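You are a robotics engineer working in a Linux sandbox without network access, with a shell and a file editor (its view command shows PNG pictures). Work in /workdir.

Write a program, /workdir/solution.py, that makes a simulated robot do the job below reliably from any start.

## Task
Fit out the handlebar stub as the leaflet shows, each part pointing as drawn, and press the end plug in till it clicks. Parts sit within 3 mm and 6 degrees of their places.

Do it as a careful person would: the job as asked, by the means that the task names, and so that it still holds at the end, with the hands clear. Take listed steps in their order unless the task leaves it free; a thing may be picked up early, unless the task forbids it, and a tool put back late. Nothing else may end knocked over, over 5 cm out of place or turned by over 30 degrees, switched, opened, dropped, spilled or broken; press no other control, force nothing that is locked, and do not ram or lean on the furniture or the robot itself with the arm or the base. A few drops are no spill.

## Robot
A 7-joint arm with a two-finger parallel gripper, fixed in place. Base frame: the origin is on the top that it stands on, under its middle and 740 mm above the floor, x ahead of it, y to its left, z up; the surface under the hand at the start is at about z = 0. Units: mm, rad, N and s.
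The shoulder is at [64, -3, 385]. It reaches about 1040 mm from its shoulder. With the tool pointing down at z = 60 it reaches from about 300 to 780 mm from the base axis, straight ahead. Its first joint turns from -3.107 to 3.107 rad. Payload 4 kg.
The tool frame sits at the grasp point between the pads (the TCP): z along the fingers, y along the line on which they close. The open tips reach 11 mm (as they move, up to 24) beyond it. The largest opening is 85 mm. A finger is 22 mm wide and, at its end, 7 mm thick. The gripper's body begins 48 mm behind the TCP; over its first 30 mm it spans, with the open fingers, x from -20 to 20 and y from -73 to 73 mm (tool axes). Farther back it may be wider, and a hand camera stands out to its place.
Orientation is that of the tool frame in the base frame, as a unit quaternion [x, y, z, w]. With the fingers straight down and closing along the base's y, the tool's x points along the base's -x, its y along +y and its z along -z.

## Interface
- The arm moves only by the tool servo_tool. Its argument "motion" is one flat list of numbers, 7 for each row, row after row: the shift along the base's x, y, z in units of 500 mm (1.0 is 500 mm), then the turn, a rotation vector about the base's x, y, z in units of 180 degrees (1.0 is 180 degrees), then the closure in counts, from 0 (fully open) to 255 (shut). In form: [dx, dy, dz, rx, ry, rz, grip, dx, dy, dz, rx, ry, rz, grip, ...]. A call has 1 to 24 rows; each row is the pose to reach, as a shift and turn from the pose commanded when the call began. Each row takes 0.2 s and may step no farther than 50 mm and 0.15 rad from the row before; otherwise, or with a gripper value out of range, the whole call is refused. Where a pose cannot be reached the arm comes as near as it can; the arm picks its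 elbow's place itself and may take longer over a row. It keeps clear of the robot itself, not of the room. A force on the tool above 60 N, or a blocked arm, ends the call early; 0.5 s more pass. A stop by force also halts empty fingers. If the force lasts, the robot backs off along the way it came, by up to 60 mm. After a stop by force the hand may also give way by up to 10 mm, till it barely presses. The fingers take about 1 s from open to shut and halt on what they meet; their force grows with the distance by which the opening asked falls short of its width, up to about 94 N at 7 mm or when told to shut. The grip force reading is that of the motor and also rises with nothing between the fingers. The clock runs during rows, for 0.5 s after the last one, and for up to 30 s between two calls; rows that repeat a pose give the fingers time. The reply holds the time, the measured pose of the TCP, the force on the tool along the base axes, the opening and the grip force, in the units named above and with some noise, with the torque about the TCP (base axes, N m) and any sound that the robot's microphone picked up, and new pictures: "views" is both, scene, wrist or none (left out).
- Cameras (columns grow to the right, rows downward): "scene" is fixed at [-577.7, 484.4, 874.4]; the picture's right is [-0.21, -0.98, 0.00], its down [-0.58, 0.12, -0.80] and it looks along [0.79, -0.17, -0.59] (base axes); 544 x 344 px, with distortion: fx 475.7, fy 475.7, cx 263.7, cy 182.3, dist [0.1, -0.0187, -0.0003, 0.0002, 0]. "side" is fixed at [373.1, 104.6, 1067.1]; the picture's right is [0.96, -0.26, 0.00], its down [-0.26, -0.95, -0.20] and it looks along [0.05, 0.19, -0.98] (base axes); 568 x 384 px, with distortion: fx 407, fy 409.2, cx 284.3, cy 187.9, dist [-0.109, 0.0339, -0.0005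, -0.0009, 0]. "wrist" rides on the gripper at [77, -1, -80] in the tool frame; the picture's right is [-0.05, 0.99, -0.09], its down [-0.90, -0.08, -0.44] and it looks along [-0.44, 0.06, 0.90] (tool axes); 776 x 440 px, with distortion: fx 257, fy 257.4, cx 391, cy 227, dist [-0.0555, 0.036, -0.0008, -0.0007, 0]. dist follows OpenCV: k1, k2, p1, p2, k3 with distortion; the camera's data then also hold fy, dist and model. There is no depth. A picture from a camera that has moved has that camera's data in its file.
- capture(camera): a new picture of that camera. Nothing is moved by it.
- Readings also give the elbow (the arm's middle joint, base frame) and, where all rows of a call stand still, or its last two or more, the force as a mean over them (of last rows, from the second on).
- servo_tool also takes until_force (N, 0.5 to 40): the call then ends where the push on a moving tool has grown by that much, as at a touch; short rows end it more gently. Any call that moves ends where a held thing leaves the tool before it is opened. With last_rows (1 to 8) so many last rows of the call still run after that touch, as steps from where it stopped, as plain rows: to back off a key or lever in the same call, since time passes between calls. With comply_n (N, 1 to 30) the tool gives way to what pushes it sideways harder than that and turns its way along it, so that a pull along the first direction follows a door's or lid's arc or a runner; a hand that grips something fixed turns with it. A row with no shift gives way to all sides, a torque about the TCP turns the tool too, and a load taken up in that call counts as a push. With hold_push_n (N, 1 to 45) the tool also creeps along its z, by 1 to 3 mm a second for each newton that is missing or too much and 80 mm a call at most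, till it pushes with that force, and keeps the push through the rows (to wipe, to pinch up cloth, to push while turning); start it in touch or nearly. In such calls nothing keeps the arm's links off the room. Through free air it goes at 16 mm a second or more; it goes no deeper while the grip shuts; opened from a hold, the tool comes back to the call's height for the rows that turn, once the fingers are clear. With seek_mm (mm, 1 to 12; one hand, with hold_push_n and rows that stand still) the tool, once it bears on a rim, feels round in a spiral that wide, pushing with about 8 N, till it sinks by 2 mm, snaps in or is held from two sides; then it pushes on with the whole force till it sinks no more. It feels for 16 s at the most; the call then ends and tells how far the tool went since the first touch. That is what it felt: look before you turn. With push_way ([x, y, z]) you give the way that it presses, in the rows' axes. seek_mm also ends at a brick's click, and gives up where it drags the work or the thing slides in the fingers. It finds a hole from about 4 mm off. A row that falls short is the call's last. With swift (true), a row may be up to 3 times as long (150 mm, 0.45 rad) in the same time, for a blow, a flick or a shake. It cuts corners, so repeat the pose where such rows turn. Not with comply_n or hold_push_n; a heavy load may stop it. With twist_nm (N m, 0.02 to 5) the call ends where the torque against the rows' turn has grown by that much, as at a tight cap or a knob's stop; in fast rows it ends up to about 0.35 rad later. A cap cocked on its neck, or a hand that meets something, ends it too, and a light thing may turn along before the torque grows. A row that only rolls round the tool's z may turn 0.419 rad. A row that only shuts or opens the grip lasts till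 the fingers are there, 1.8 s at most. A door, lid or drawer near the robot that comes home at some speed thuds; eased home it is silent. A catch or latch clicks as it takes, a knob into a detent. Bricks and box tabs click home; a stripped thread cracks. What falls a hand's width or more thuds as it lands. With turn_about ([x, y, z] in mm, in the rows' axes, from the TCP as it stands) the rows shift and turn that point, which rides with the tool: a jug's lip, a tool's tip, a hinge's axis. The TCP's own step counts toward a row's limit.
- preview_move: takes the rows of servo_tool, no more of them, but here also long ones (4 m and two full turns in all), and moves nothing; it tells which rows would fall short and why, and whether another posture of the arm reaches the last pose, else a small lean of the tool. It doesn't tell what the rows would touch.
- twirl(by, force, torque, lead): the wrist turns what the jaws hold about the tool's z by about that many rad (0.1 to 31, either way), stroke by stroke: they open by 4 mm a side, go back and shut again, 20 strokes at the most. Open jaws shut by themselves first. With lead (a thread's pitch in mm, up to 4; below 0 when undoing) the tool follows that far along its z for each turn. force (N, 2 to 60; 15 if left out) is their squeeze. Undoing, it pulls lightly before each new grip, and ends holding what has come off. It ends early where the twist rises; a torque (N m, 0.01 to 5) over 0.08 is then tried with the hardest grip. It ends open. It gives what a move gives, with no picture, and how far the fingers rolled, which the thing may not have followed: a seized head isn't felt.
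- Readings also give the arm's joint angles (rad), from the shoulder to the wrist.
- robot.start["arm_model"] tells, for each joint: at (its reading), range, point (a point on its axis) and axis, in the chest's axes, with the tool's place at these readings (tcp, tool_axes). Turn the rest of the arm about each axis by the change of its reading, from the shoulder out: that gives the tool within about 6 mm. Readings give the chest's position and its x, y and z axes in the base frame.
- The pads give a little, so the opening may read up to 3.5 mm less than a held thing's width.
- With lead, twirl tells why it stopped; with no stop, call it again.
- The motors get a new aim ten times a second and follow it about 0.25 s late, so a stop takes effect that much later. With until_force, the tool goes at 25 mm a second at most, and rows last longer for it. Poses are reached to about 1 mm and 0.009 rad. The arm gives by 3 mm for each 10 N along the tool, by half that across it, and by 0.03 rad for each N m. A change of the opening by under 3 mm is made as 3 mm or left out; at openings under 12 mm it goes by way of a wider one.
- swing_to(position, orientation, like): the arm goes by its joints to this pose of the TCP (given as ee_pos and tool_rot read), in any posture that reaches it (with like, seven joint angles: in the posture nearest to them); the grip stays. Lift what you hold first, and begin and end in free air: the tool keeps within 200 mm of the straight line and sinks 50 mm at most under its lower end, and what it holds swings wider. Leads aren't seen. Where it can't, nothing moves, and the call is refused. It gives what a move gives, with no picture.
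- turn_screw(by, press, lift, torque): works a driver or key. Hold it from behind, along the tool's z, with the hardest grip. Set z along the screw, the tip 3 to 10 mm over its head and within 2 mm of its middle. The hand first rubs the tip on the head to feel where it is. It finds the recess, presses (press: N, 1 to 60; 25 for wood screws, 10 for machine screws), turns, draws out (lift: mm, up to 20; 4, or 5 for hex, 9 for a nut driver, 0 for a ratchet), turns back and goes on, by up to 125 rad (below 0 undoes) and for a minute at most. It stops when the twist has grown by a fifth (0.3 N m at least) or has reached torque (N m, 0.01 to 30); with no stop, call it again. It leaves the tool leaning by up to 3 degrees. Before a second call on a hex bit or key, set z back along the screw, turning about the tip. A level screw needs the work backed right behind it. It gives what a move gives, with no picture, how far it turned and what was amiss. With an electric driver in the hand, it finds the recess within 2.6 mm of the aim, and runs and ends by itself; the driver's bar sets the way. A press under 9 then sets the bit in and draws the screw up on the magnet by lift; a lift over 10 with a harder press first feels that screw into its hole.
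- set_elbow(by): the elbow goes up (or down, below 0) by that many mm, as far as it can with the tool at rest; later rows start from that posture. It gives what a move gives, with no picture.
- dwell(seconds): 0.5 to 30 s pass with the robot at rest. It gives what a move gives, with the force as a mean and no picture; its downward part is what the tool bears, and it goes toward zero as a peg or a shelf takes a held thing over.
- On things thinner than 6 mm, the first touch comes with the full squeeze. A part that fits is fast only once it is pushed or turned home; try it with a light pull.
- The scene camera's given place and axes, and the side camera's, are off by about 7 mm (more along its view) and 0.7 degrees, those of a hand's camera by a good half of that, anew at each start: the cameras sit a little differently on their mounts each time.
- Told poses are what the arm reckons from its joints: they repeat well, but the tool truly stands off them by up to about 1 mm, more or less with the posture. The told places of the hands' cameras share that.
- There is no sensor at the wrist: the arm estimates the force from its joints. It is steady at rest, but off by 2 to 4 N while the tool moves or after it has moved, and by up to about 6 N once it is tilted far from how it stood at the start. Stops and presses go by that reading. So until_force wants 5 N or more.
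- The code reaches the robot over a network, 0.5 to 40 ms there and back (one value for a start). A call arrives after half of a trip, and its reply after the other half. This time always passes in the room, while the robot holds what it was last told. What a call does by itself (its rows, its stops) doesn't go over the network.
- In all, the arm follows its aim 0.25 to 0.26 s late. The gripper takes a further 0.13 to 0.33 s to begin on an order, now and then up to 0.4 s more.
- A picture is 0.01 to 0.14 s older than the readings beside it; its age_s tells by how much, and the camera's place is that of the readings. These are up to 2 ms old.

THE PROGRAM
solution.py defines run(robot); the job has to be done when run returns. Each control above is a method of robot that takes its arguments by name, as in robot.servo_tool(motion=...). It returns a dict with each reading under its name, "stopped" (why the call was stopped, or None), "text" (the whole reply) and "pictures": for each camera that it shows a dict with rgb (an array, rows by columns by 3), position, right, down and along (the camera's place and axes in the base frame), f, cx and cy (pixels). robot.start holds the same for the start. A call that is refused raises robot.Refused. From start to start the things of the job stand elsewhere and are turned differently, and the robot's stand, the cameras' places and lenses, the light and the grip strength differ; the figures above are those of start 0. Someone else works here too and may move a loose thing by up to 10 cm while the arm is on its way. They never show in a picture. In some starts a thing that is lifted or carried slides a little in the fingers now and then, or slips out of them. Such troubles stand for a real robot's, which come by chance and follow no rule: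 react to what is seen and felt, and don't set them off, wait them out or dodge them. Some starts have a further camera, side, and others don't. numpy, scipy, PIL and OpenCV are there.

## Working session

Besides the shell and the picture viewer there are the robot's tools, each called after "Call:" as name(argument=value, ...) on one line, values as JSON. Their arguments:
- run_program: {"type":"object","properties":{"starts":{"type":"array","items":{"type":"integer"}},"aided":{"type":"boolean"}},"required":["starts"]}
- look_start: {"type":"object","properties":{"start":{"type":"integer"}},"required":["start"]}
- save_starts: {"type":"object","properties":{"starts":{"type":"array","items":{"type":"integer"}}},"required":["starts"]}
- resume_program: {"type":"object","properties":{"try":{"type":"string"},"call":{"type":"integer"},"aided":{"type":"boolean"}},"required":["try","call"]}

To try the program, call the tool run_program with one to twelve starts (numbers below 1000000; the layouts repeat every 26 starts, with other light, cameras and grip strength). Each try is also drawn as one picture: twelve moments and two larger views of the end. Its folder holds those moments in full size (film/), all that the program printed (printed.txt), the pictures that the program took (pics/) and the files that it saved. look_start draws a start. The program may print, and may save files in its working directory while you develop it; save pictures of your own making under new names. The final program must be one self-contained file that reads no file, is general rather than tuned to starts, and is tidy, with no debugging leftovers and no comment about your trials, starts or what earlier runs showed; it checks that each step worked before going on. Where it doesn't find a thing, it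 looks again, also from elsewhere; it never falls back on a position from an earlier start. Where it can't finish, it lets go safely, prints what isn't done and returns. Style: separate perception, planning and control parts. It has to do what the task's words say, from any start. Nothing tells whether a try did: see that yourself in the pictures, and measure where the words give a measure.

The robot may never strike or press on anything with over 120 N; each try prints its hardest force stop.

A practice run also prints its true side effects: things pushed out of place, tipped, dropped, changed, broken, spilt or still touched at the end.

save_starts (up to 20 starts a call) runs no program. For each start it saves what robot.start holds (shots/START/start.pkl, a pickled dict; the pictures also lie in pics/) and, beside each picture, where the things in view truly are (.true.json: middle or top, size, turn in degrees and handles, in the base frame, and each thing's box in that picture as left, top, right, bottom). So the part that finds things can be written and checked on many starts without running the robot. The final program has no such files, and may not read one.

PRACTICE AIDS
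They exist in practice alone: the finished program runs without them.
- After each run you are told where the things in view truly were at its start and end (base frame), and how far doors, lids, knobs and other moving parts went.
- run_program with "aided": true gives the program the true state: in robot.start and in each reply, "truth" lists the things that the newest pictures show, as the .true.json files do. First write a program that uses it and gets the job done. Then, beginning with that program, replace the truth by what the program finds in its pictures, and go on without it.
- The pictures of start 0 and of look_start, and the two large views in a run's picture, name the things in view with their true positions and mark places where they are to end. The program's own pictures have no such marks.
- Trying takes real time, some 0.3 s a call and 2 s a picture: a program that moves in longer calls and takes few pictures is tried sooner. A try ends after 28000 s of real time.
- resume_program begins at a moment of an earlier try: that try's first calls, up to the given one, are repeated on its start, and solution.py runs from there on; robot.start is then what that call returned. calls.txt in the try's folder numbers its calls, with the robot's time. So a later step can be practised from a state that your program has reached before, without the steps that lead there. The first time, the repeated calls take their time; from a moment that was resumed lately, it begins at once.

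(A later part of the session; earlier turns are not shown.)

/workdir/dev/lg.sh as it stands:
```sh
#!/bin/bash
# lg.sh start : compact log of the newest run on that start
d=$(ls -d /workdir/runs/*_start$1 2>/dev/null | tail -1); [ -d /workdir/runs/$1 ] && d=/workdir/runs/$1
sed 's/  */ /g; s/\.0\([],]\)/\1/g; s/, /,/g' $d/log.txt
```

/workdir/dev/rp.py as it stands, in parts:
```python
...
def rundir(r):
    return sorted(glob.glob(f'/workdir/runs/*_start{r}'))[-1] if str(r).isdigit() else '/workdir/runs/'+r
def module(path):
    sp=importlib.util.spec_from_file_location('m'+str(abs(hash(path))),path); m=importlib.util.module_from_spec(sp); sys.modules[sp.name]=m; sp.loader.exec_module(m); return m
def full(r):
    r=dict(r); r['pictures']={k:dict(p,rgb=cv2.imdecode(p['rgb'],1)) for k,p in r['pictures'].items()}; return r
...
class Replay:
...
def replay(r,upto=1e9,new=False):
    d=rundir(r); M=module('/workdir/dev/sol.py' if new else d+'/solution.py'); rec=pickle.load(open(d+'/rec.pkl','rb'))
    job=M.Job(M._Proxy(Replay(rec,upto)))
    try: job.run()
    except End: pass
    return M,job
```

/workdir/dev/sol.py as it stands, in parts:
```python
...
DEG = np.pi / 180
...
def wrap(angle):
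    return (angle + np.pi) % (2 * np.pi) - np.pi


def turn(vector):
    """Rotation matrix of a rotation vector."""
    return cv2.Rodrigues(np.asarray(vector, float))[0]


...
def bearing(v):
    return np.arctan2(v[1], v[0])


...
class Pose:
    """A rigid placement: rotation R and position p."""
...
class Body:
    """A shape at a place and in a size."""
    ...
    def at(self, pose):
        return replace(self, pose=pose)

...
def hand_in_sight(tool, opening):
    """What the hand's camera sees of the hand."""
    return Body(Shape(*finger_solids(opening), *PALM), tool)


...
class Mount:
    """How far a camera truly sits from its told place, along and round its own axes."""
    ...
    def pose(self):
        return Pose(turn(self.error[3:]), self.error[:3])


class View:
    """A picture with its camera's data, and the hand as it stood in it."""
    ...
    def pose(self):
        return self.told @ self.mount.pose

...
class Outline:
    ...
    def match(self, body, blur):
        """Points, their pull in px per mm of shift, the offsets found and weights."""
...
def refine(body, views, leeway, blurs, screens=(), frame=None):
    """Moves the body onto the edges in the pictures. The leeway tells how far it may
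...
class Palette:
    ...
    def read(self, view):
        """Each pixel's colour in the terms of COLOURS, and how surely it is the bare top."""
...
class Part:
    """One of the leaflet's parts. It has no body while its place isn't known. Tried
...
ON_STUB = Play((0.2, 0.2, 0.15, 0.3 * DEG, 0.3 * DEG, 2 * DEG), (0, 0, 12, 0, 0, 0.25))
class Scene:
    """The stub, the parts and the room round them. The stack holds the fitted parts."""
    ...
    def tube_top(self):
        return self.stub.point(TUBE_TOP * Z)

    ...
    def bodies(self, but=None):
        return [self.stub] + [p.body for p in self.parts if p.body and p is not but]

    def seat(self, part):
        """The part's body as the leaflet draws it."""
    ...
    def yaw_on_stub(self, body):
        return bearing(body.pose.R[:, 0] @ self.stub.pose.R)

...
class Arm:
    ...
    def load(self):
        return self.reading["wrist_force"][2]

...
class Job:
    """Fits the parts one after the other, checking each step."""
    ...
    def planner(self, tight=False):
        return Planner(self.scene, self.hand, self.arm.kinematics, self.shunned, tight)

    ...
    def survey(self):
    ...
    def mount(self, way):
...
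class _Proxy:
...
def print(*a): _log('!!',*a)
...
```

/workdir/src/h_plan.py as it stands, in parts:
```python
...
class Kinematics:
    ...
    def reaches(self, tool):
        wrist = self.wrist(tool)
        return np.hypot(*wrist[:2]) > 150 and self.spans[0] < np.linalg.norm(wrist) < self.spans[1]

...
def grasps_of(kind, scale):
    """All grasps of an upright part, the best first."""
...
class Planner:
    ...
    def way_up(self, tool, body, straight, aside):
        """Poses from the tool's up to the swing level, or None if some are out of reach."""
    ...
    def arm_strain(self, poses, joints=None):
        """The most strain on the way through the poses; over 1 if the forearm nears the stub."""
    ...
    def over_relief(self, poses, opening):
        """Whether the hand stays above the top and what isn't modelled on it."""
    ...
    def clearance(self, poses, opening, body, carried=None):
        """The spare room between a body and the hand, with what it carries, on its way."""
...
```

```bash
cd /workdir; python dev/sm.py 057_; for s in 29 32; do dev/lg.sh $s | grep "^scene"; done; dev/lg.sh 32 | grep -E "stub bell|hand bell|PLAN" | cut -c1-150;  dev/lg.sh 29 | grep -E "stub gear" | cut -c1-150
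```

```text
057_start29 shifter DRAG 35, shifter:15, !slid in, !didn't go, shifter:15, !didn't go, thud, !slipped out, shifter:15, lever:0, bell DRAG 0, bell:30, !slid in, bell:30, ring:45, grip:tip, !slipped out, grip>tip, thud, !slipped out, grip>tip, grip:0, ring:0, !slipped out, ring:0, thud, !slipped out, ring:0, end:0, !slid in, plug:0, snap, !All parts are, MB 546 cpu 258 | shifter 0.1/3.2(0.3)/0.57 lever 0.2/-1.0(0.1)/0.53 bell 0.2/-1.4(-0.3)/0.62 ring 0.1/0.0/0.74 grip 0.1/-0.0/0.71 end 1.1/-1.2(-0.1)/0.70 plug 0.7/0.0/0.78
057_start30 shifter:20, !slid in, !slid in, shifter:20, lever:-5, bell:30, seek, ring:45, STRAIGHTEN, bell:45, grip:tip, !slid in, !slipped out, STRAIGHTEN, bell:45, ring:0, end:-5, plug:0, STRAIGHTEN, bell:30, snap, !All parts are, MB 485 cpu 249 | shifter 0.1/1.1(0.1)/0.54 lever 0.1/-1.6(-0.6)/0.48 bell 0.0/0.5(0.5)/0.58 ring 0.1/0.0/0.69 grip 0.0/0.0/0.61 end 1.1/0.4(0.4)/0.62 plug 2.0/-0.0/0.65
057_start32 shifter:25, lever:-10, bell:45, ring:45, grip:tip, ring:0, STRAIGHTEN, bell:45, end:15, STRAIGHTEN, NOPLAN, STRAIGHTEN, end:0, STRAIGHTEN, NOPLAN, STRAIGHTEN, NOPLAN, plug:0, STRAIGHTEN, NOPLAN, snap, STRAIGHTEN, NOPLAN, !the bell doesn't, MB 499 cpu 146 | shifter 0.1/0.2(-0.2)/0.46 lever 0.1/1.5(0.1)/0.49 bell 0.0/-4.6(1.0)/0.58 ring 0.2/-0.0/0.66 grip 0.0/0.0/0.68 end 0.6/-0.1(-0.5)/0.66 plug 1.0/-0.0/0.58
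057_start33 shifter:15, lever:-10, !slipped out, lever:-10, bell DRAG 0, bell:45, ring:45, grip:tip, ring:0, end:0, !slipped out, end:0, plug:20, snap, STRAIGHTEN, end:0, !All parts are, MB 499 cpu 138 | shifter 0.0/-0.7(-0.1)/0.59 lever 0.1/-1.5(0.2)/0.47 bell 0.0/0.9(0.6)/0.60 ring 0.3/-0.0/0.77 grip 0.0/-0.0/0.71 end 0.3/-1.7(-0.1)/0.69 plug 0.6/-0.0/0.78
scene [453.3,263.5,-6.3] yaw 2.1 up [0,0,1] 1.068 top 214.3 mount [-1,-3.1,3.8] 23s
scene [462.9,188.6,-6.7] yaw -6.4 up [0,0,1] 1.055 top 211.2 mount [0.8,4,2.4] 21s
PLAN gear shifter stub [((-34,0,7),25,180,0) open 51 n2 c0.50 at [506,65,-7] tilt 0] [((-34,0,7),25,180,0) open 42 n2 c0.20 at [463,189,17] tilt 0] 2.
PLAN brake lever stub [((53,0,90),-10,180,0) open 29 n2 c0.00 at [596,203,-7] tilt 0] [((53,0,90),-10,180,0) open 20 n2 c0.31 at [463,189,31] tilt 0] 
PLAN bell stub [((0,0,6),45,90,0) open 50 n2 c0.90 at [702,263,-7] tilt 0] [((0,0,6),45,90,0) open 41 n2 c0.20 at [463,189,48] tilt 0] 2.8s
 follow hand bell d [-0.1,0,-0] rot [-0,0,-0] sup 0.58>0.59 | err [-1.4,-0.8,0] yaw -0.2 tilt 0/0
 follow hand bell d [-0.1,0.1,-0] rot [-0,0,-0] sup 0.55>0.55 | err [-1.3,-0.2,-0.5] yaw -0.2 tilt 0/0
 follow hand bell d [-0,0,-0] rot [-0,0,-0] sup 0.60>0.61 | err [-1.6,-0.3,0.1] yaw -0.2 tilt 0/0
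 follow stub bell d [0,-0.1,0] rot [0.1,0,1] sup 0.50>0.52 off 0.0 1.0 merit 0.57 | err [-1.6,0.9,-2.1] yaw 0.6 tilt 0/3
PLAN lock ring stub [((0,0,5),45,0,0) open 52 n2 c0.90 at [708,30,-7] tilt 0] [((0,0,5),45,0,0) open 43 n2 c0.20 at [463,189,61] tilt 0] 11.2s
 follow stub bell d [0,-0.1,0] rot [0,0,0.4] sup 0.52>0.53 off 0.0 1.5 merit 0.56 | err [-1.4,-0.2,-1] yaw 1.1 tilt 0/2
PLAN rubber grip stub [[-1,-13,109] w7 lean 45 open 16 n2 c0.20 at [427,55,-7] tilt 0] [[-1,-13,109] w7 lean 45 open 16 n2 c1.30 at [463,189,115] tilt
 follow stub bell d [-0.1,0,-0] rot [-0,-0.1,-4.6] sup 0.43>0.56 off 0.0 -3.2 merit 0.56 | err [-0.9,-0,-1] yaw 2.4 tilt 0/0
PLAN lock ring stub [((0,0,5),0,0,0) open 52 n2 c0.00 at [408,306,-7] tilt 0] [((0,0,5),0,0,0) open 43 n2 c0.20 at [463,189,173] tilt 0] 0.1s
 follow stub bell d [-0,-0,0] rot [0,-0,-1.7] sup 0.54>0.57 off 0.0 -4.9 merit 0.59 | err [-1.3,-0,-1.1] yaw 0.7 tilt 0/0
PLAN bell stub [((0,0,6),45,105,0) open 41 n2 c0.20 at [463,188,48] tilt 0] [((0,0,6),45,105,0) open 41 n2 c0.20 at [463,189,48] tilt 0] 0.6s
 follow stub bell d [0,0,0] rot [0,0,0] sup 0.66>0.66 off 0.0 -4.9 merit 0.62 | err [-1.3,-0,-1.1] yaw 0.7 tilt 0/0
 follow stub bell d [0,0,0] rot [0,0,0] sup 0.62>0.62 off 0.0 -4.9 merit 0.63 | err [-1.3,-0,-1.1] yaw 0.7 tilt 0/0
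 follow stub bell d [0,0,0] rot [0,0,0] sup 0.63>0.63 off 0.0 -4.9 merit 0.64 | err [-1.3,-0,-1.1] yaw 0.7 tilt 0/0
 follow stub bell d [0,0,0] rot [0,0,0] sup 0.65>0.65 off 0.0 -4.9 merit 0.68 | err [-1.3,-0,-1.1] yaw 0.7 tilt 0/0
 follow stub bell d [0,0,0] rot [0,0,0] sup 0.58>0.58 off 0.0 -4.9 merit 0.71 | err [-0.9,-1,-1] yaw 1.7 tilt 0/0
 follow stub bell d [-0.1,-0,0] rot [0,-0,-3.1] sup 0.49>0.56 off 0.0 -3.1 merit 0.58 | err [-1.9,0.1,-1.1] yaw 2.5 tilt 0/0
PLAN bar end stub [((0,0,12),15,160,0) open 53 n3 c0.30 at [832,115,-7] tilt 0] [((0,0,12),15,160,0) open 44 n2 c0.20 at [463,189,183] tilt 0] 0.6s
 follow stub bell d [0,-0,0] rot [0,-0,-0.8] sup 0.56>0.56 off 0.0 -3.9 merit 0.58 | err [-2.1,0.1,-1.1] yaw 1.6 tilt 0/0
PLAN NONE 8.5s
PLAN bar end stub [((0,0,12),0,160,0) open 44 n2 c0.20 at [463,189,184] tilt 0] [((0,0,12),0,160,0) open 44 n2 c0.20 at [463,189,183] tilt 0] 0.0s
 follow stub bell d [0,-0,0] rot [0,0,-0.6] sup 0.54>0.55 off 0.0 -4.6 merit 0.58 | err [-2.2,0.1,-1.1] yaw 1.0 tilt 0/0
PLAN NONE 8.3s
PLAN NONE 8.4s
PLAN end plug stub [((0,0,4),0,0,0) open 48 n2 c0.00 at [376,241,9] tilt 0] [((0,0,4),0,0,0) open 39 n2 c0.20 at [463,189,215] tilt 0] 0.3s
 follow stub bell d [0,-0,0] rot [0,0,0.2] sup 0.57>0.57 off 0.0 -4.4 merit 0.58 | err [-2.1,0.1,-1.1] yaw 1.2 tilt 0/0
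PLAN NONE 8.7s
 follow stub bell d [0,-0,0] rot [0,0,-0.2] sup 0.56>0.57 off 0.0 -4.6 merit 0.58 | err [-2.2,0.1,-1.1] yaw 1.0 tilt 0/0
PLAN NONE 8.4s
 follow stub gear shifter d [-0,-0,0] rot [0,-0,3] sup 0.37>0.48 off 0.0 3.0 merit 0.56 | err [0.9,0.4,-1.3] yaw 0.1 tilt 0/2
 follow stub gear shifter d [-0,0,0] rot [-0,0,0.1] sup 0.49>0.49 off 0.0 3.2 merit 0.58 | err [0.8,0.3,-1.3] yaw 0.2 tilt 0/0
 follow stub gear shifter d [-0.1,0,0] rot [-0,0,-0] sup 0.48>0.48 off 0.0 3.1 merit 0.58 | err [0.8,0.3,-1.3] yaw 0.2 tilt 0/0
 follow stub gear shifter d [-0,-0,0] rot [-0,0,0] sup 0.49>0.49 off 0.1 3.1 merit 0.58 | err [0.7,0.3,-1.3] yaw 0.2 tilt 0/0
 follow stub gear shifter d [-0.1,0,0] rot [-0,-0,-0.2] sup 0.49>0.50 off 0.1 2.9 merit 0.58 | err [0.6,0.5,-1.3] yaw 0.0 tilt 0/0
 follow stub gear shifter d [-0.1,0,0] rot [-0,-0,0.1] sup 0.51>0.51 off 0.1 3.1 merit 0.59 | err [0.6,0.4,-1.3] yaw 0.2 tilt 0/0
 follow stub gear shifter d [-0.1,-0,0] rot [-0,-0,0] sup 0.51>0.51 off 0.1 3.1 merit 0.59 | err [0.5,0.4,-1.3] yaw 0.2 tilt 0/0
 follow stub gear shifter d [-0.1,0,0] rot [-0,-0,0.2] sup 0.51>0.51 off 0.1 3.3 merit 0.59 | err [0.5,0.3,-1.2] yaw 0.4 tilt 0/0
 follow stub gear shifter d [-0.1,0,0] rot [-0,-0,-0.1] sup 0.50>0.50 off 0.1 3.1 merit 0.58 | err [0.4,0.4,-1.2] yaw 0.2 tilt 0/0
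 follow stub gear shifter d [-0,0,0] rot [-0,0,-0.2] sup 0.52>0.52 off 0.1 2.9 merit 0.58 | err [0.3,0.5,-1.2] yaw 0.0 tilt 0/0
 follow stub gear shifter d [-0.1,-0,0] rot [-0,-0,0.4] sup 0.50>0.50 off 0.1 3.3 merit 0.57 | err [0.3,0.3,-1.2] yaw 0.4 tilt 0/0
 follow stub gear shifter d [-0,0,0] rot [-0,-0,-0.2] sup 0.50>0.50 off 0.1 3.1 merit 0.57 | err [0.3,0.4,-1.2] yaw 0.2 tilt 0/0
 follow stub gear shifter d [-0.1,-0,0] rot [-0,-0,0.1] sup 0.50>0.51 off 0.1 3.2 merit 0.57 | err [0.2,0.4,-1.2] yaw 0.3 tilt 0/0
```

```bash
cd /workdir; cat > dev/t52.py <<'E'
"""true yaw history of the parts on the stub, between log lines"""
from rp import *
import re
for r in sys.argv[1:]:
    d=rundir(r); rec=[x for x in pickle.load(open(d+'/rec.pkl','rb')) if not isinstance(x[2],str)]
    L=open(d+'/log.txt').read(); m=re.search(r'scene (\[.*?\]) yaw (\S+)',L); foot=np.array(eval(m[1])); y0=float(m[2])
    last={}; out=[]
    for l in L.split('\n'):
        if l.startswith('PLAN'): out.append('\n  <'+' '.join(l.split(' [')[0].split()[1:])+'>')
        if l.startswith('!!'): out.append('!')
        m=re.match(r'\s+#(\d+) (\d+)s',l)
        if m and 'PIC' in l:
            for t in rec[int(m[1])][2].get('truth') or []:
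                n=t['name'].split()[-1]
                if n in('shifter','lever','bell','end') and np.hypot(*(t['centre']-foot)[:2])<55 and t['foot_top_z'][0]>foot[2]+15:
                    y=round((t['yaw']-y0+180)%360-180); low=t['foot_top_z'][0]-foot[2]<195
                    if (y,t['tilt'],low)!=last.get(n): out.append(f"#{m[1]} {n}{'' if low else '^'} {y}"+(f"t{t['tilt']}" if t['tilt'] else '')); last[n]=(y,t['tilt'],low)
    print(d[14:],y0,*out)
E
cd dev; python t52.py 32 30 29 33 051_start28 | cut -c1-300
```

```text
057_start32 -6.4 
  <gear shifter stub> #45 shifter^ -1 #47 shifter^ 0 #57 shifter 0t3 
  <brake lever stub> #83 lever^ 0 #96 shifter 0 #96 lever 0t2 
  <bell stub> #121 bell^ 0 #134 bell 0t3 
  <lock ring stub> #173 bell 0t2 
  <rubber grip stub> #217 shifter -1 #217 lever 1 #217 bell -6 
  <lock ring stub> 
  <bell stub> #276 shifter 0 #276 bell -7 #283 bell -6 
  <bar end stub> #312 end^ -4t1 #317 end^ -4 #324 end -4t1 
  <NONE 8.5s> 
  <bar end stub> #346 end -8t1 #352 end 0t1 
  <NONE 8.3s> 
  <NONE 8.4s> 
  <end plug stub> 
  <NONE 8.7s> 
  <NONE 8.4s> !
057_start30 4.0 
  <gear shifter stub> #46 shifter^ 0t4 ! ! 
  <gear shifter stub> #72 shifter^ 0 #85 shifter 1t2 
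  <brake lever stub> #112 lever^ 0 #125 shifter 1 #125 lever 0t2 
  <bell stub> #152 bell^ -4t2 #154 bell^ -5t2 #159 bell -5t2 #169 lever -1t2 #169 bell -6t3 
  <lock ring stub> 
  <bell stub> #237 bell -4t2 
  <rubber grip stub> ! ! #305 lever 0t1 #305 bell -5t1 
  <bell stub> #327 lever -1t1 #334 bell -4t1 
  <lock ring stub> #373 lever -1 #373 bell -4 
  <bar end stub> #398 end^ 0t1 #409 end 0t1 
  <end plug stub> 
  <bell stub> #476 bell 0 !
057_start29 2.1 
  <gear shifter DRAG> 
  <gear shifter stub> #68 shifter^ 0t4 ! #72 shifter^ 0t1 #77 shifter^ 0t12 ! 
  <gear shifter stub> #111 shifter^ 0 #116 shifter^ 0t9 ! ! 
  <gear shifter stub> #151 shifter^ 0 #156 shifter^ 0t5 #159 shifter^ 0t4 #163 shifter^ 0t2 #175 shifter 0t2 #183 shifter 3t2 
  <brake lever stub> #209 lever^ 0 #221 shifter 3 #221 lever -1t2 
  <bell DRAG> 
  <bell stub> #267 bell^ 0 ! 
  <bell stub> #309 bell -1t2 
  <lock ring stub> #348 lever -1t1 
  <rubber grip stub> ! 
  <rubber grip SHIFT> ! 
  <rubber grip SHIFT> 
  <rubber grip stub> #513 lever -1 #513 bell -1 
  <lock ring stub> ! 
  <lock ring stub> ! 
  <lock ring stub> 
  <bar end stub> #665 end^ -4 ! #669 end^ -1t1 #680 end -1t1 
  <end plug stub> !
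057_start33 -83.3 
  <gear shifter stub> #50 shifter^ -1 #63 shifter -1t2 
  <brake lever stub> ! 
  <brake lever stub> #132 lever^ 0 #144 shifter -1 #144 lever -1t2 
  <bell DRAG> 
  <bell stub> #186 bell^ -1 #200 bell 1t2 
  <lock ring stub> 
  <rubber grip stub> #284 lever -2 #284 bell 0 
  <lock ring stub> 
  <bar end stub> ! 
  <bar end stub> #391 end^ -1t1 #393 end^ 0 #403 end -3t1 
  <end plug stub> 
  <bar end stub> #488 end -2t1 !
051_start28 4.2 
  <gear shifter stub> #43 shifter^ 1 #58 shifter 0t3 
  <brake lever stub> ! 
  <brake lever stub> #130 lever^ 0 #142 shifter 0 #142 lever 0t2 
  <bell stub> #167 bell^ 0 #181 bell 0t3 
  <lock ring stub> #219 bell 0t2 
  <rubber grip stub> #269 lever 0t1 #269 bell 0t1 
  <lock ring stub> 
  <bar end stub> #336 end^ 0t1 #348 end -5t1 
  <bar end stub> #375 lever 0 #375 bell 0 #375 end -4t1 
  <bar end stub> #402 end -3t1 
  <bar end stub> #429 end -4t1 
  <bar end stub> #456 end -3t1 
  <bar end stub> #483 end -4t1 
  <end plug stub> !
```

```bash
cd /workdir; cat > dev/t53.py <<'E'
"""true pinch yaw (part frame) at the last look before closing, and at the looks while held; then yaw on the stub"""
from rp import *
import re
from scipy.spatial.transform import Rotation as Ro
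res=[]
for d in sorted(glob.glob('/workdir/runs/0[2-9]*')):
    if not glob.glob(d+'/log.txt') or not glob.glob(d+'/rec.pkl'): continue
    L=open(d+'/log.txt').read(); m=re.search(r'scene (\[.*?\]) yaw (\S+)',L)
    if not m or '| err' not in L or not re.search('PLAN (bell|bar)',L): continue
    rec=[x for x in pickle.load(open(d+'/rec.pkl','rb')) if not isinstance(x[2],str)]; y0=float(m[2]); cur=None
    for l in L.split('\n'):
        if l.startswith('PLAN'):
            m=re.match(r'PLAN (bell|bar end|gear shifter) stub \[\(\((.*?)\), (-?\d+), (-?\d+)',l); cur=m and [m[1],m[2],int(m[4]),int(m[3]),d[14:],[],None,None]
            if cur: res.append(cur)
        m=re.match(r'\s+#(\d+) (\d+)s',l)
        if m and 'PIC' in l and cur:
            r=rec[int(m[1])][2]; t=[t for t in r.get('truth') or [] if t['name'].endswith(cur[0])]
            if not t: continue
            R=Ro.from_quat(r['tool_rot']).as_matrix(); a=np.degrees(np.arctan2(R[1,1],R[0,1]))+90-t[0]['yaw']
            if t[0]['tilt']>90: a=-a
            a=round((a-cur[2]+180)%360-180+cur[2])
            if r['grip_force']>1: cur[5].append(a)
            elif not cur[5]: cur[6]=a
            else: cur[7]=round((t[0]['yaw']-y0+180)%360-180); cur=None
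for c in sorted(res,key=lambda c:c[:4]):
    if c[5] and c[7] is not None and abs(c[7])<20 and 'shift' not in c[0]: print(*c[:5],c[6],c[5],'->',c[7])
E
cd dev; python t53.py
```

```text
bar end 0, 0, 12 -20 0 022_start14 -20 [-20, -20, -21] -> 0
bar end 0, 0, 12 -20 5 052_start31 -20 [-19, -20, -20] -> -1
bar end 0, 0, 12 0 0 050_start24 0 [0, 1, 1] -> 0
bar end 0, 0, 12 160 -10 040_start24 160 [162, 164, 164] -> -2
bar end 0, 0, 12 160 -5 021_start12 160 [160, 160, 160] -> -1
bar end 0, 0, 12 160 -5 057_start30 160 [160, 160, 160] -> 0
bar end 0, 0, 12 160 0 022_start15 160 [160, 161, 161] -> -1
bar end 0, 0, 12 160 0 022_start16 160 [161, 161, 161] -> -1
bar end 0, 0, 12 160 0 023_start20 160 [164, 165, 165, 165] -> 0
bar end 0, 0, 12 160 0 040_start22 160 [160, 160, 160] -> -1
bar end 0, 0, 12 160 0 040_start25 161 [161, 160, 161] -> -1
bar end 0, 0, 12 160 0 050_start18 200 [200, 200, 200] -> 0
bar end 0, 0, 12 160 0 050_start19 160 [160, 160, 160] -> -1
bar end 0, 0, 12 160 0 051_start23 200 [200, 200, 200] -> -1
bar end 0, 0, 12 160 0 051_start26 161 [161, 161, 161] -> -1
bar end 0, 0, 12 160 0 051_start27 160 [162, 162, 162] -> 0
bar end 0, 0, 12 160 0 051_start28 160 [160, 160, 160] -> -5
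bar end 0, 0, 12 160 0 052_start23 160 [161, 161, 161] -> -1
bar end 0, 0, 12 160 0 057_start29 160 [164, 165, 165, 165] -> -1
bar end 0, 0, 12 160 0 057_start32 160 [164] -> 0
bar end 0, 0, 12 160 0 057_start33 160 [161, 160, 160] -> -3
bar end 0, 0, 12 160 0 057_start33 160 [160] -> -2
bar end 0, 0, 12 160 15 057_start32 160 [164, 164, 164] -> -4
bar end 0, 0, 12 180 0 052_start29 180 [180, 180, 180, 180] -> 0
bar end 0, 0, 12 180 5 022_start17 180 [179, 176, 176, 176, 176] -> 6
bar end 40, 0, 12 0 0 023_start21 0 [0, 0, 0] -> 0
bell 0, -25, 21.4 90 -15 022_start17 90 [91, 91, 91] -> -1
bell 0, -25, 21.4 270 30 021_start12 270 [270, 270, 270] -> 0
bell 0, -25, 21.4 270 30 022_start14 270 [271, 270, 270] -> 0
bell 0, -25, 21.4 270 30 022_start16 270 [270, 270, 270] -> 1
bell 0, -25, 21.4 270 30 023_start18 270 [270, 270, 270] -> 0
bell 0, -25, 21.4 270 30 023_start21 271 [270, 270, 270] -> 1
bell 0, -25, 21.4 270 30 050_start18 269 [270, 270, 270] -> 0
bell 0, -25, 21.4 270 30 052_start29 270 [270, 270, 270, 270] -> -1
bell 0, -25, 21.4 270 30 057_start29 270 [270, 270, 270] -> -1
bell 0, -25, 21.4 270 30 057_start30 270 [274, 275, 275] -> -6
bell 0, -25, 21.4 270 30 057_start30 270 [270] -> 0
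bell 0, 0, 6 90 -35 021_start13 90 [90, 90, 90] -> 8
bell 0, 0, 6 90 -35 022_start15 91 [90, 91, 91] -> 1
bell 0, 0, 6 90 -35 023_start20 90 [90, 90, 91] -> 1
bell 0, 0, 6 90 45 021_start11 90 [90, 90, 90] -> 0
bell 0, 0, 6 90 45 023_start19 90 [90, 90, 90] -> 1
bell 0, 0, 6 90 45 040_start24 90 [91, 91, 91] -> 2
bell 0, 0, 6 90 45 040_start25 89 [90, 90, 90] -> 0
bell 0, 0, 6 90 45 050_start19 89 [95, 95, 95, 95] -> 0
bell 0, 0, 6 90 45 050_start24 91 [91, 91, 91] -> 1
bell 0, 0, 6 90 45 051_start23 90 [88, 89, 89, 88] -> 1
bell 0, 0, 6 90 45 051_start26 90 [91, 91, 91] -> 0
bell 0, 0, 6 90 45 051_start28 90 [90, 90, 90] -> 0
bell 0, 0, 6 90 45 052_start23 90 [90, 90, 90] -> 0
bell 0, 0, 6 90 45 057_start32 89 [90, 90, 90] -> 0
bell 0, 0, 6 105 40 040_start22 105 [104, 104, 104] -> 1
bell 0, 0, 6 105 45 020_start10 105 [106, 106, 106] -> 1
bell 0, 0, 6 105 45 050_start23 105 [105, 105, 105] -> 1
bell 0, 0, 6 105 45 051_start27 105 [105, 105, 105, 105] -> 0
bell 0, 0, 6 105 45 052_start29 105 [105] -> -4
bell 0, 0, 6 105 45 052_start29 106 [106] -> -4
bell 0, 0, 6 105 45 052_start29 105 [105] -> -4
bell 0, 0, 6 105 45 052_start31 104 [105, 105, 105] -> 0
bell 0, 0, 6 105 45 057_start30 106 [106] -> -4
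bell 0, 0, 6 105 45 057_start30 107 [107] -> -4
bell 0, 0, 6 105 45 057_start32 106 [107] -> -6
bell 0, 0, 6 105 45 057_start33 105 [106, 106, 106] -> 1
```

```bash
cd /workdir; sed -n 310,352p src/h_plan.py; cat > dev/t54.py <<'E'
from rp import *
M,job=replay(32,330)
sc=job.scene; P=job.planner(); part=sc.stack[2]
for g in M.grasps_of(part.kind,P.scale):
    if g.family[0].centre[1]==0: continue
    tool=part.body.pose@g.tool
    if not P.kinematics.reaches(tool): print(g.family[1:],'reach'); continue
    poses=P.way_up(tool,part.body,sc.tube_top[2]+30-part.body.bottom,0*M.Z)
    if not poses: print(g.family[1:],'noway'); continue
    st=P.arm_strain(M.Pose(tool.R,p) for p in np.linspace(poses[-1].p,tool.p,4))
    print(g.family[1:],'strain',round(st,2),'own',round(P.clearance(poses,g.width+9,part.body),1),'relief',P.over_relief(poses,g.width+9),[round(P.clearance(poses,g.width+9,b),0) for b in [sc.stub]+[p.body for p in sc.stack if p is not part]])
E
cd dev; python t54.py 2>&1 | sed 's/np.float64//g'
```

```text
    def way_up(self, tool, body, straight, aside):
        """Poses from the tool's up to the swing level, or None if some are out of reach."""
        poses = [tool] + ([tool.shifted(aside + 50 * Z)] if aside.any() else [])
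        rise = self.swing_level - min(body.bottom, tool.p[2] - 22)
        high = tool.shifted(aside + rise * Z)
        if not self.kinematics.reaches(high):
            poses.append(tool.shifted(aside + straight * Z))
        poses.append(self.kinematics.drawn_in(high))
        return poses if all(map(self.kinematics.reaches, poses)) else None

    def arm_strain(self, poses, joints=None):
        """The most strain on the way through the poses; over 1 if the forearm nears the stub."""
        strain = 0
        for pose in poses:
            joints = self.kinematics.posture(pose, joints)
            forearm = Rod("white", *self.kinematics.forward(joints)[1][[3, 5]], 75)
            strain = max(strain, self.kinematics.strain(joints),
                         2 * (forearm.distance(self.scene.tube_top) < 0))
        return strain

    def over_relief(self, poses, opening):
        """Whether the hand stays above the top and what isn't modelled on it."""
        for shape, distance in self.hand.pieces(round(opening)):
            if poses[0](shape.corners)[:, 2].min() < self.scene.level + distance - 0.5:
                return False
            for pose in poses:
                points = pose(shape.skin(10))
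                if (points[:, 2] < self.heights[self.scene.relief.index(points)]).any():
                    return False
        return True

    def clearance(self, poses, opening, body, carried=None):
        """The spare room between a body and the hand, with what it carries, on its way."""
        shifts = np.vstack([np.linspace(a.p, b.p, 2 + int(np.linalg.norm(b.p - a.p) / 7))
                            for a, b in zip(poses, poses[1:])]) - poses[0].p
        pieces = [(Body(shape, poses[0]), d) for shape, d in self.hand.pieces(round(opening))]
        room = 20.0
        for piece, distance in pieces + ([(carried, None)] if carried else []):
            corners = piece.corners
            low, high = corners.min(0) + shifts.min(0) - 25, corners.max(0) + shifts.max(0) + 25
            points = body.skin[np.all((body.skin > low) & (body.skin < high), 1)]
            if len(points):
                if piece is carried:
(0, 90, 0) strain 0 own 2.4 relief True [np.float32(-30.0), 20.0, np.float32(3.0), np.float32(10.0), np.float32(-14.0), np.float32(-14.0), np.float32(-34.0)]
(0, 270, 0) strain 0 own 2.4 relief True [np.float32(-30.0), 20.0, np.float32(3.0), np.float32(10.0), np.float32(-15.0), np.float32(-16.0), np.float32(-34.0)]
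(5, 90, 0) strain 0 own 2.4 relief True [np.float32(-37.0), 20.0, np.float32(-2.0), np.float32(10.0), np.float32(-21.0), np.float32(-21.0), np.float32(-34.0)]
(5, 270, 0) strain 0 own 2.4 relief True [np.float32(-19.0), 20.0, np.float32(6.0), np.float32(9.0), np.float32(-12.0), np.float32(-14.0), np.float32(-24.0)]
(-5, 90, 0) strain 0 own 2.4 relief True [np.float32(-19.0), 20.0, np.float32(6.0), np.float32(9.0), np.float32(-7.0), np.float32(-7.0), np.float32(-24.0)]
(-5, 270, 0) strain 0 own 2.4 relief True [np.float32(-37.0), 20.0, np.float32(-2.0), np.float32(10.0), np.float32(-22.0), np.float32(-22.0), np.float32(-34.0)]
(10, 90, 0) strain 0 own 2.4 relief True [np.float32(-36.0), 20.0, np.float32(-6.0), np.float32(10.0), np.float32(-22.0), np.float32(-22.0), np.float32(-34.0)]
(10, 270, 0) strain 0 own 2.4 relief True [np.float32(-16.0), 20.0, np.float32(10.0), np.float32(9.0), np.float32(-9.0), np.float32(-12.0), np.float32(-14.0)]
(-10, 90, 0) strain 0 own 2.4 relief True [np.float32(-10.0), 20.0, np.float32(10.0), np.float32(9.0), np.float32(-1.0), np.float32(-4.0), np.float32(-14.0)]
(-10, 270, 0) strain 0 own 2.4 relief True [np.float32(-36.0), 20.0, np.float32(-6.0), np.float32(10.0), np.float32(-22.0), np.float32(-22.0), np.float32(-33.0)]
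(15, 90, 0) strain 0 own 2.4 relief True [np.float32(-39.0), 20.0, np.float32(-8.0), np.float32(9.0), np.float32(-22.0), np.float32(-21.0), np.float32(-37.0)]
(15, 270, 0) strain 0 own 2.4 relief True [np.float32(-16.0), 20.0, np.float32(13.0), np.float32(9.0), np.float32(-7.0), np.float32(-15.0), np.float32(-16.0)]
(20, 90, 0) strain 0 own 2.4 relief True [np.float32(-33.0), 20.0, np.float32(-9.0), np.float32(9.0), np.float32(-21.0), np.float32(-21.0), np.float32(-38.0)]
(20, 270, 0) strain 0 own 2.4 relief True [np.float32(-9.0), 20.0, np.float32(17.0), np.float32(9.0), np.float32(-4.0), np.float32(-13.0), np.float32(-13.0)]
(-15, 90, 0) strain 0 own 2.4 relief True [np.float32(-10.0), 20.0, np.float32(13.0), np.float32(9.0), np.float32(5.0), np.float32(-2.0), np.float32(-14.0)]
(-15, 270, 0) strain 0 own 2.4 relief True [np.float32(-40.0), 20.0, np.float32(-8.0), np.float32(9.0), np.float32(-22.0), np.float32(-21.0), np.float32(-38.0)]
(25, 90, 0) strain 0 own 2.4 relief True [np.float32(-25.0), 20.0, np.float32(-9.0), np.float32(9.0), np.float32(-22.0), np.float32(-21.0), np.float32(-29.0)]
(25, 270, 0) strain 0 own 2.4 relief True [np.float32(-1.0), 20.0, np.float32(18.0), np.float32(9.0), np.float32(1.0), np.float32(-5.0), np.float32(-5.0)]
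(-20, 90, 0) strain 0 own 2.4 relief True [np.float32(-17.0), 20.0, np.float32(17.0), np.float32(9.0), np.float32(9.0), np.float32(1.0), np.float32(-16.0)]
(-20, 270, 0) strain 0 own 2.4 relief True [np.float32(-33.0), 20.0, np.float32(-9.0), np.float32(9.0), np.float32(-22.0), np.float32(-22.0), np.float32(-37.0)]
(30, 90, 0) strain 0 own 2.4 relief True [np.float32(-16.0), 20.0, np.float32(-9.0), np.float32(9.0), np.float32(-18.0), np.float32(-18.0), np.float32(-20.0)]
(30, 270, 0) strain 0 own 2.4 relief True [np.float32(9.0), 20.0, np.float32(18.0), np.float32(9.0), np.float32(8.0), np.float32(3.0), np.float32(3.0)]
(35, 90, 0) strain 0 own 2.4 relief True [np.float32(-16.0), 20.0, np.float32(-9.0), np.float32(9.0), np.float32(-16.0), np.float32(-16.0), np.float32(-16.0)]
(35, 270, 0) strain 0 own 2.4 relief True [np.float32(14.0), 20.0, np.float32(17.0), np.float32(9.0), np.float32(9.0), np.float32(8.0), np.float32(2.0)]
(-25, 90, 0) strain 0 own 2.4 relief True [np.float32(-12.0), 20.0, np.float32(18.0), np.float32(9.0), np.float32(10.0), np.float32(5.0), np.float32(-11.0)]
(-25, 270, 0) strain 0 own 2.4 relief True [np.float32(-24.0), 20.0, np.float32(-9.0), np.float32(9.0), np.float32(-22.0), np.float32(-22.0), np.float32(-28.0)]
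(40, 90, 0) strain 0 own 2.4 relief True [np.float32(-16.0), 20.0, np.float32(-9.0), np.float32(9.0), np.float32(-16.0), np.float32(-16.0), np.float32(-16.0)]
(40, 270, 0) strain 0 own 2.4 relief True [np.float32(13.0), 20.0, np.float32(17.0), np.float32(9.0), np.float32(9.0), np.float32(8.0), np.float32(1.0)]
(-30, 90, 0) strain 0.17 own 2.4 relief True [np.float32(-16.0), 20.0, np.float32(18.0), np.float32(9.0), np.float32(9.0), np.float32(7.0), np.float32(-16.0)]
(-30, 270, 0) strain 0 own 2.4 relief True [np.float32(-16.0), 20.0, np.float32(-9.0), np.float32(9.0), np.float32(-17.0), np.float32(-18.0), np.float32(-20.0)]
(45, 90, 0) strain 0 own 2.4 relief True [np.float32(-14.0), 20.0, np.float32(-9.0), np.float32(9.0), np.float32(-13.0), np.float32(-16.0), np.float32(-16.0)]
(45, 270, 0) strain 0 own 2.4 relief True [np.float32(13.0), 20.0, np.float32(16.0), np.float32(9.0), np.float32(9.0), np.float32(8.0), np.float32(1.0)]
(-35, 90, 0) strain 0.42 own 2.4 relief True [np.float32(-8.0), 20.0, np.float32(17.0), np.float32(9.0), np.float32(9.0), np.float32(8.0), np.float32(-13.0)]
(-35, 270, 0) strain 0 own 2.4 relief True [np.float32(-15.0), 20.0, np.float32(-9.0), np.float32(9.0), np.float32(-16.0), np.float32(-16.0), np.float32(-16.0)]
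(-40, 90, 0) strain 0.6 own 2.4 relief True [np.float32(2.0), 20.0, np.float32(17.0), np.float32(9.0), np.float32(9.0), np.float32(8.0), np.float32(-4.0)]
(-40, 270, 0) strain 0.03 own 2.4 relief True [np.float32(-13.0), 20.0, np.float32(-9.0), np.float32(9.0), np.float32(-15.0), np.float32(-16.0), np.float32(-16.0)]
(-45, 90, 0) strain 0.75 own 2.4 relief True [np.float32(12.0), 20.0, np.float32(16.0), np.float32(9.0), np.float32(9.0), np.float32(8.0), np.float32(1.0)]
(-45, 270, 0) strain 0.05 own 2.4 relief True [np.float32(-16.0), 20.0, np.float32(-9.0), np.float32(9.0), np.float32(-13.0), np.float32(-13.0), np.float32(-15.0)]
(-50, 90, 0) strain 0.86 own 2.4 relief True [np.float32(13.0), 20.0, np.float32(16.0), np.float32(10.0), np.float32(8.0), np.float32(8.0), np.float32(0.0)]
(-50, 270, 0) strain 0.07 own 2.4 relief True [np.float32(-14.0), 20.0, np.float32(-9.0), np.float32(8.0), np.float32(-10.0), np.float32(-11.0), np.float32(-13.0)]
(-55, 90, 0) strain 0.94 own 2.4 relief True [np.float32(13.0), 20.0, np.float32(16.0), np.float32(10.0), np.float32(8.0), np.float32(8.0), np.float32(0.0)]
(-55, 270, 0) strain 0.22 own 2.4 relief False [np.float32(-15.0), 20.0, np.float32(-9.0), np.float32(8.0), np.float32(-9.0), np.float32(-9.0), np.float32(-16.0)]
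```

```bash
cd /workdir; cat src/c_vision.py
```

```text
# =============================================================================
# Perception: pictures, and fitting shapes to their edges
# =============================================================================

def sample(image, pixels):
    """The image's values at an array of (column, row) positions."""
    flat_list = np.ascontiguousarray(pixels, np.float32).reshape(-1, 2)
    count = len(flat_list)
    padded = np.zeros((count // 1024 + 1, 1024, 2), np.float32)
    padded.reshape(-1, 2)[:count] = flat_list
    values = cv2.remap(image, padded, None, cv2.INTER_LINEAR, borderMode=cv2.BORDER_REPLICATE)
    return values.reshape(-1, *image.shape[2:])[:count].reshape(pixels.shape[:-1] + image.shape[2:])


class Mount:
    """How far a camera truly sits from its told place, along and round its own axes."""

    def __init__(self):
        self.error = np.zeros(6)

    @property
    def pose(self):
        return Pose(turn(self.error[3:]), self.error[:3])


class View:
    """A picture with its camera's data, and the hand as it stood in it."""

    def __init__(self, picture, mount, hand=None):
        self.rgb = np.ascontiguousarray(picture["rgb"], np.uint8)
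        axes = np.transpose([picture["right"], picture["down"], picture["along"]])
        self.told = Pose(Rotation.from_matrix(axes).as_matrix(), picture["position"])
        self.focus = np.array([picture["f"], picture.get("fy", picture["f"])])
        self.centre = np.array([picture["cx"], picture["cy"]])
        self.lens = np.array(picture.get("dist", np.zeros(5)), float)
        self.mount, self.hand = mount, hand

    @property
    def pose(self):
        return self.told @ self.mount.pose

    def project(self, points):
        q = self.pose.local(points)
        depth = np.maximum(q[..., 2], 1.0)
        x, y = q[..., 0] / depth, q[..., 1] / depth
        k1, k2, p1, p2, k3 = self.lens
        r = np.minimum(x * x + y * y, 8.0)
        gain = np.maximum(1 + r * (k1 + r * (k2 + r * k3)), 0.7)
        skew = np.where(r < 8.0, 2 * (p1 * y + p2 * x), 0)
        bent = np.stack([x * (gain + skew) + p2 * r, y * (gain + skew) + p1 * r], -1)
        return bent * self.focus + self.centre

    def contains(self, pixels, margin=2):
        rows, columns = self.rgb.shape[:2]
        return ((pixels[..., 0] > margin) & (pixels[..., 0] < columns - 1 - margin)
                & (pixels[..., 1] > margin) & (pixels[..., 1] < rows - 1 - margin))

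    def shows(self, points, screens=()):
        """Which points lie in the picture, hidden by neither the hand nor a screen."""
        seen = self.contains(self.project(points), 4)
        for screen in [self.hand, *screens]:
            seen[seen] = ~screen.hides(points[seen], self.pose.p)
        return seen

    def mask(self, bodies):
        """The pixels that the hand and the bodies cover."""
        covered = np.zeros(self.rgb.shape[:2], np.uint8)
        for body in [self.hand, *bodies]:
            for solid in body.shape.solids:
                corners = np.clip(self.project(body.point(solid.corners)), -9000, 9000)
                cv2.fillConvexPoly(covered, cv2.convexHull(np.int32(corners)), 1)
        return cv2.dilate(covered, np.ones((5, 5)), borderValue=1) > 0

    @cached_property
    def tone(self):
        return cv2.GaussianBlur(self.rgb.astype(np.float32), (0, 0), 0.6)

    @cached_property
    def grain(self):
        """The usual change of tone from pixel to pixel where there is no edge."""
        return float(np.median(np.linalg.norm(np.diff(self.tone[::4], axis=1), axis=2)))


@dataclass
class Outline:
    """The edges of a body that one view shows, to be matched with the picture."""

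    view: View
    points: np.ndarray
    directions: np.ndarray

    def trace(self, body):
        """The edge points in the room and the picture, their normals and weights."""
        world = body.point(self.points)
        pixels = self.view.project(world)
        along = self.view.project(body.point(self.points + 0.1 * self.directions)) - pixels
        weights = np.minimum(np.linalg.norm(along, axis=1) * 10, 1)
        return world, pixels, unit(along)[:, ::-1] * (1, -1), weights

    def edges_near(self, pixels, normals, reach):
        """Offsets along the normals, and how surely the picture has an edge at each."""
        steps = np.arange(-np.ceil(reach) - 1, np.ceil(reach) + 1.1, 0.5)
        line = pixels[:, None] + steps[:, None] * normals[:, None]
        aside = normals[:, None, ::-1] * (1, -1)
        left, middle, right = (sample(self.view.tone, line + k * aside) for k in (-1, 0, 1))
        mean = (left + middle + right) / 3
        across = np.linalg.norm(mean[:, 2:] - mean[:, :-2], axis=2)
        along = np.linalg.norm(right - left, axis=2)[:, 2:-2] / 2
        before, here, after = across[:, :-2], across[:, 1:-1], across[:, 2:]
        peak = (here > before) & (here >= after)
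        fine = 0.25 * (after - before) / np.maximum(2 * here - before - after, 1e-9)
        floor = 1.8 * self.view.grain + 0.5 + 0.03 * mean[:, 2:-2].mean(2)
        sure = (here ** 2 / (here ** 2 + 2 * along ** 2 + floor ** 2)) ** 2
        return steps[2:-2] + fine * peak, sure * peak

    def match(self, body, blur):
        """Points, their pull in px per mm of shift, the offsets found and weights."""
        world, pixels, normals, weights = self.trace(body)
        pull = np.stack([((self.view.project(world + 0.1 * e) - pixels) * normals).sum(1)
                         for e in (X, Y, Z)], 1) * 10
        offsets, sure = self.edges_near(pixels, normals, 2.5 * blur)
        votes = sure * np.exp(-0.5 * (offsets / blur) ** 2)
        total = votes.sum(1) + 1e-9
        return world, pull, (votes * offsets).sum(1) / total, weights * total / (total + 0.2)

    def support(self, body):
        """How much of the outline lies on edges of the picture, and how much there is."""
        _, pixels, normals, weights = self.trace(body)
        offsets, sure = self.edges_near(pixels, normals, 2.5)
        return (sure * np.exp(-0.5 * offsets ** 2)).max(1) @ weights, weights.sum()


def outlines_of(body, views, screens):
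    found = []
    for view in views:
        pixel = np.linalg.norm(body.middle - view.pose.p) / view.focus[0]
        points, directions = body.shape.edges(body.own(view.pose.p), 1.5 if pixel < 0.9 else 2.5)
        seen = view.shows(body.point(points), screens)
        if seen.sum() > 12:
            found.append(Outline(view, points[seen], directions[seen]))
    return found


def pad_outline(view):
    return Outline(view, *np.hsplit(OPEN_PAD_EDGES, 2))


def support(body, views, screens=()):
    """The share of the body's outline that the pictures bear out."""
    sums = np.sum([(0, 5)] + [o.support(body) for o in outlines_of(body, views, screens)], 0)
    return sums[0] / sums[1]


class LeastSquares:
    """Weighted equations for unknowns that are expected within a leeway of some values."""

    def __init__(self, leeway, expected):
        self.normal = np.diag(2 / np.maximum(leeway, 1e-6) ** 2)
        self.slope = self.normal @ expected

    def add(self, effect, offsets, weights, unknowns=np.arange(6)):
        self.normal[np.ix_(unknowns, unknowns)] += effect.T @ (effect * weights[:, None])
        self.slope[unknowns] += effect.T @ (offsets * weights)

    def solve(self):
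        return np.linalg.solve(self.normal, self.slope)


def refine(body, views, leeway, blurs, screens=(), frame=None):
    """Moves the body onto the edges in the pictures. The leeway tells how far it may
    be off along and round the axes of the frame, the blurs (px) how far edges attract."""
    frame = frame or Pose(p=body.middle)
    first, change = body.pose, np.zeros(6)
    for blur in blurs:
        outlines = outlines_of(body, views, screens)
        for _ in range(3):
            equations = LeastSquares(leeway, -change)
            for outline in outlines:
                world, pull, *found = outline.match(body, blur)
                twist = np.cross(world - frame(change[:3]), pull)
                equations.add(np.hstack([pull @ frame.R, twist @ frame.R]), *found)
            change += equations.solve()
            shift, spin = change.reshape(2, 3) @ frame.R.T
            body = body.at(first.turned(turn(spin), frame.p).shifted(shift))
    return body


def camera_effect(view, world, pull):
    """How matched points move in the picture as the camera shifts and turns on its mount."""
    return np.hstack([-pull @ view.pose.R, np.cross(view.pose.p - world, pull) @ view.pose.R])


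def calibrate(bodies, views, blurs):
    """Fits the camera's mount to the open fingers and to bodies that stand on one top,
    and with it the bodies' places and their common size."""
    mount, count = views[0].mount, 3 * len(bodies) + 8
    leeway = np.array([10, 10, 0.2] * len(bodies) + [10, 0.1, 4, 4, 5] + [0.3 * DEG] * 3)
    for blur in blurs:
        outlines = [outlines_of(b, views, [o for o in bodies if o is not b]) for b in bodies]
        for _ in range(3):
            equations = LeastSquares(leeway, np.r_[np.zeros(count - 6), -mount.error])
            for view in views:
                world, pull, *found = pad_outline(view).match(view.hand, blur)
                equations.add(camera_effect(view, world, pull), *found, np.r_[-6:0])
            for i, body in enumerate(bodies):
                for outline in outlines[i]:
                    world, pull, *found = outline.match(body, blur)
                    lever = world - body.pose.p
                    effect = np.column_stack([
                        pull[:, :2], np.cross(lever, pull)[:, 2], pull[:, 2], (lever * pull).sum(1),
                        camera_effect(outline.view, world, pull)])
                    equations.add(effect, *found, np.r_[3 * i:3 * i + 3, -8:0])
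            step = equations.solve()
            rise, growth = step[-8:-6]
            bodies = [Body(b.shape, Pose(turn(Z * yaw) @ b.pose.R, b.pose.p + (x, y, rise)),
                           b.scale * (1 + growth))
                      for b, (x, y, yaw) in zip(bodies, step[:-8].reshape(-1, 3))]
            mount.error += step[-6:]
    return bodies


def calibrate_on_fingers(views):
    """A first fit of the camera's mount, which may be far off along its view."""
    mount, tries = views[0].mount, []
    for along in (-15, 0, 15):
        mount.error = np.array([0, 0, along, 0, 0, 0], float)
        calibrate([], views, (9, 6, 4, 2.5, 1.5, 1))
        tries.append((sum(pad_outline(v).support(v.hand)[0] for v in views), mount.error))
    mount.error = max(tries, key=lambda result: result[0])[1]
```

```bash
cd /workdir; cat > dev/t55.py <<'E'
"""collect inspections: stub, mount, picture indices, truth"""
from rp import *
import re
out=[]
for d in sorted(glob.glob('/workdir/runs/05[0127]*'))[int(sys.argv[1])::2]:
    M=module('/workdir/dev/sol.py'); R=pickle.load(open(d+'/rec.pkl','rb')); rec=[x for x in R if not isinstance(x[2],str)]
    job=M.Job(M._Proxy(Replay(R,60))); job.survey(); st=job.scene.stub
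    pics=[]; ins=[]
    for l in open(d+'/log.txt'):
        m=re.match(r'\s+#(\d+) ',l)
        if m and 'PIC' in l: pics.append(int(m[1]))
        if 'follow stub gear' in l and rec[pics[-1]][2]['grip_width']>80: ins.append([rec[i][2] for i in pics[-3:]])
    out.append((d[14:],st.pose.R,st.pose.p,st.scale,job.arm.mount.error,ins))
pickle.dump(out,open(f'/tmp/ins{sys.argv[1]}.pkl','wb'))
E
cd dev; (OMP_NUM_THREADS=1 python t55.py 0 &) ; OMP_NUM_THREADS=1 python t55.py 1; sleep 20; ls -la /tmp/ins*.pkl
cat > t56.py <<'E'
from rp import *
from dataclasses import replace
M=module('/workdir/dev/final.py'); DEG=M.DEG
D=pickle.load(open(f'/tmp/ins{sys.argv[1]}.pkl','rb')); res={}
for name,R,p,s,e,ins in D:
    stub=M.Body(M.STUB,M.Pose(R,p),s); mount=M.Mount(); mount.error=e; y0=M.bearing(R[:,0])
    for rs in ins[2::2]:
        views=[M.View(full(r)['pictures']['wrist'],mount,M.hand_in_sight(M.Pose(M.Rotation.from_quat(r['tool_rot']).as_matrix(),r['ee_pos']),r['grip_width'])) for r in rs]
        T=[t for t in rs[-1]['truth'] if np.hypot(*(t['centre']-p)[:2])<55 and t['foot_top_z'][0]>p[2]+15]
        sc=M.Scene.__new__(M.Scene); sc.stub=stub; sc.parts=[M.Part(k) for k in M.LEAFLET_ORDER]; sc.stack=sc.parts[:len(T)]; true={}
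        for q in sc.stack:
            q.body=sc.seat(q); t=[t for t in T if t['name'].endswith(q.kind.name)]
            if t and not q.kind.round: true[q]=M.wrap(t[0]['yaw']*DEG-y0); q.body=q.body.at(q.body.pose@M.Pose(M.turn(M.Z*true[q])))
        for q in true:
            if q.kind in (M.SHIFTER,): continue
            b0=q.body; others=sc.bodies(q); fr=M.Pose(p=b0.pose.p)
            for dl in (-6,6):
                b=b0.at(b0.pose@M.Pose(M.turn(M.Z*dl*DEG)))
                for key,lee,bl in (('A',M.ON_STUB.usual,M.ON_STUB.blurs),('B',(.2,.2,.15,.3*DEG,.3*DEG,6*DEG),M.ON_STUB.blurs),('C',(.3,.3,1,1*DEG,1*DEG,6*DEG),M.ON_STUB.blurs),('D',(.2,.2,.15,.3*DEG,.3*DEG,6*DEG),(3,3,2,2,1.2,1.2,.8,.8))):
                    f=M.refine(b,views,lee,bl,others,fr); res.setdefault((q.kind.name,key),[]).append((name,dl,(sc.yaw_on_stub(f)-true[q])/DEG))
pickle.dump(res,open(f'/tmp/res{sys.argv[1]}.pkl','wb'))
E
(OMP_NUM_THREADS=1 python t56.py 0 &) ; OMP_NUM_THREADS=1 python t56.py 1; sleep 15
cat > t57.py <<'E'
import pickle,numpy as np
A,B=[pickle.load(open(f'/tmp/res{i}.pkl','rb')) for i in (0,1)]
for k in sorted(A):
    v=A[k]+B[k]; e=np.array([x[2] for x in v]); dl=np.array([x[1] for x in v])
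    print(k,len(e),'mean',e.mean().round(2),'stick',(e*np.sign(dl)).mean().round(2),'sd',e.std().round(2),'range',e.min().round(1),e.max().round(1),v[np.abs(e).argmax()][0])
E
python t57.py
```

```text
-rw-r--r-- 1 agent agent 128253727 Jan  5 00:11 /tmp/ins1.pklTraceback (most recent call last):
  File "/workdir/dev/t56.py", line 4, in <module>
    D=pickle.load(open(f'/tmp/ins{sys.argv[1]}.pkl','rb')); res={}
                  ~~~~^^^^^^^^^^^^^^^^^^^^^^^^^^^^^^^^^^^
FileNotFoundError: [Errno 2] No such file or directory: '/tmp/ins0.pkl'
Traceback (most recent call last):
  File "/workdir/dev/t57.py", line 2, in <module>
    A,B=[pickle.load(open(f'/tmp/res{i}.pkl','rb')) for i in (0,1)]
                     ~~~~^^^^^^^^^^^^^^^^^^^^^^^^^
FileNotFoundError: [Errno 2] No such file or directory: '/tmp/res0.pkl'
```

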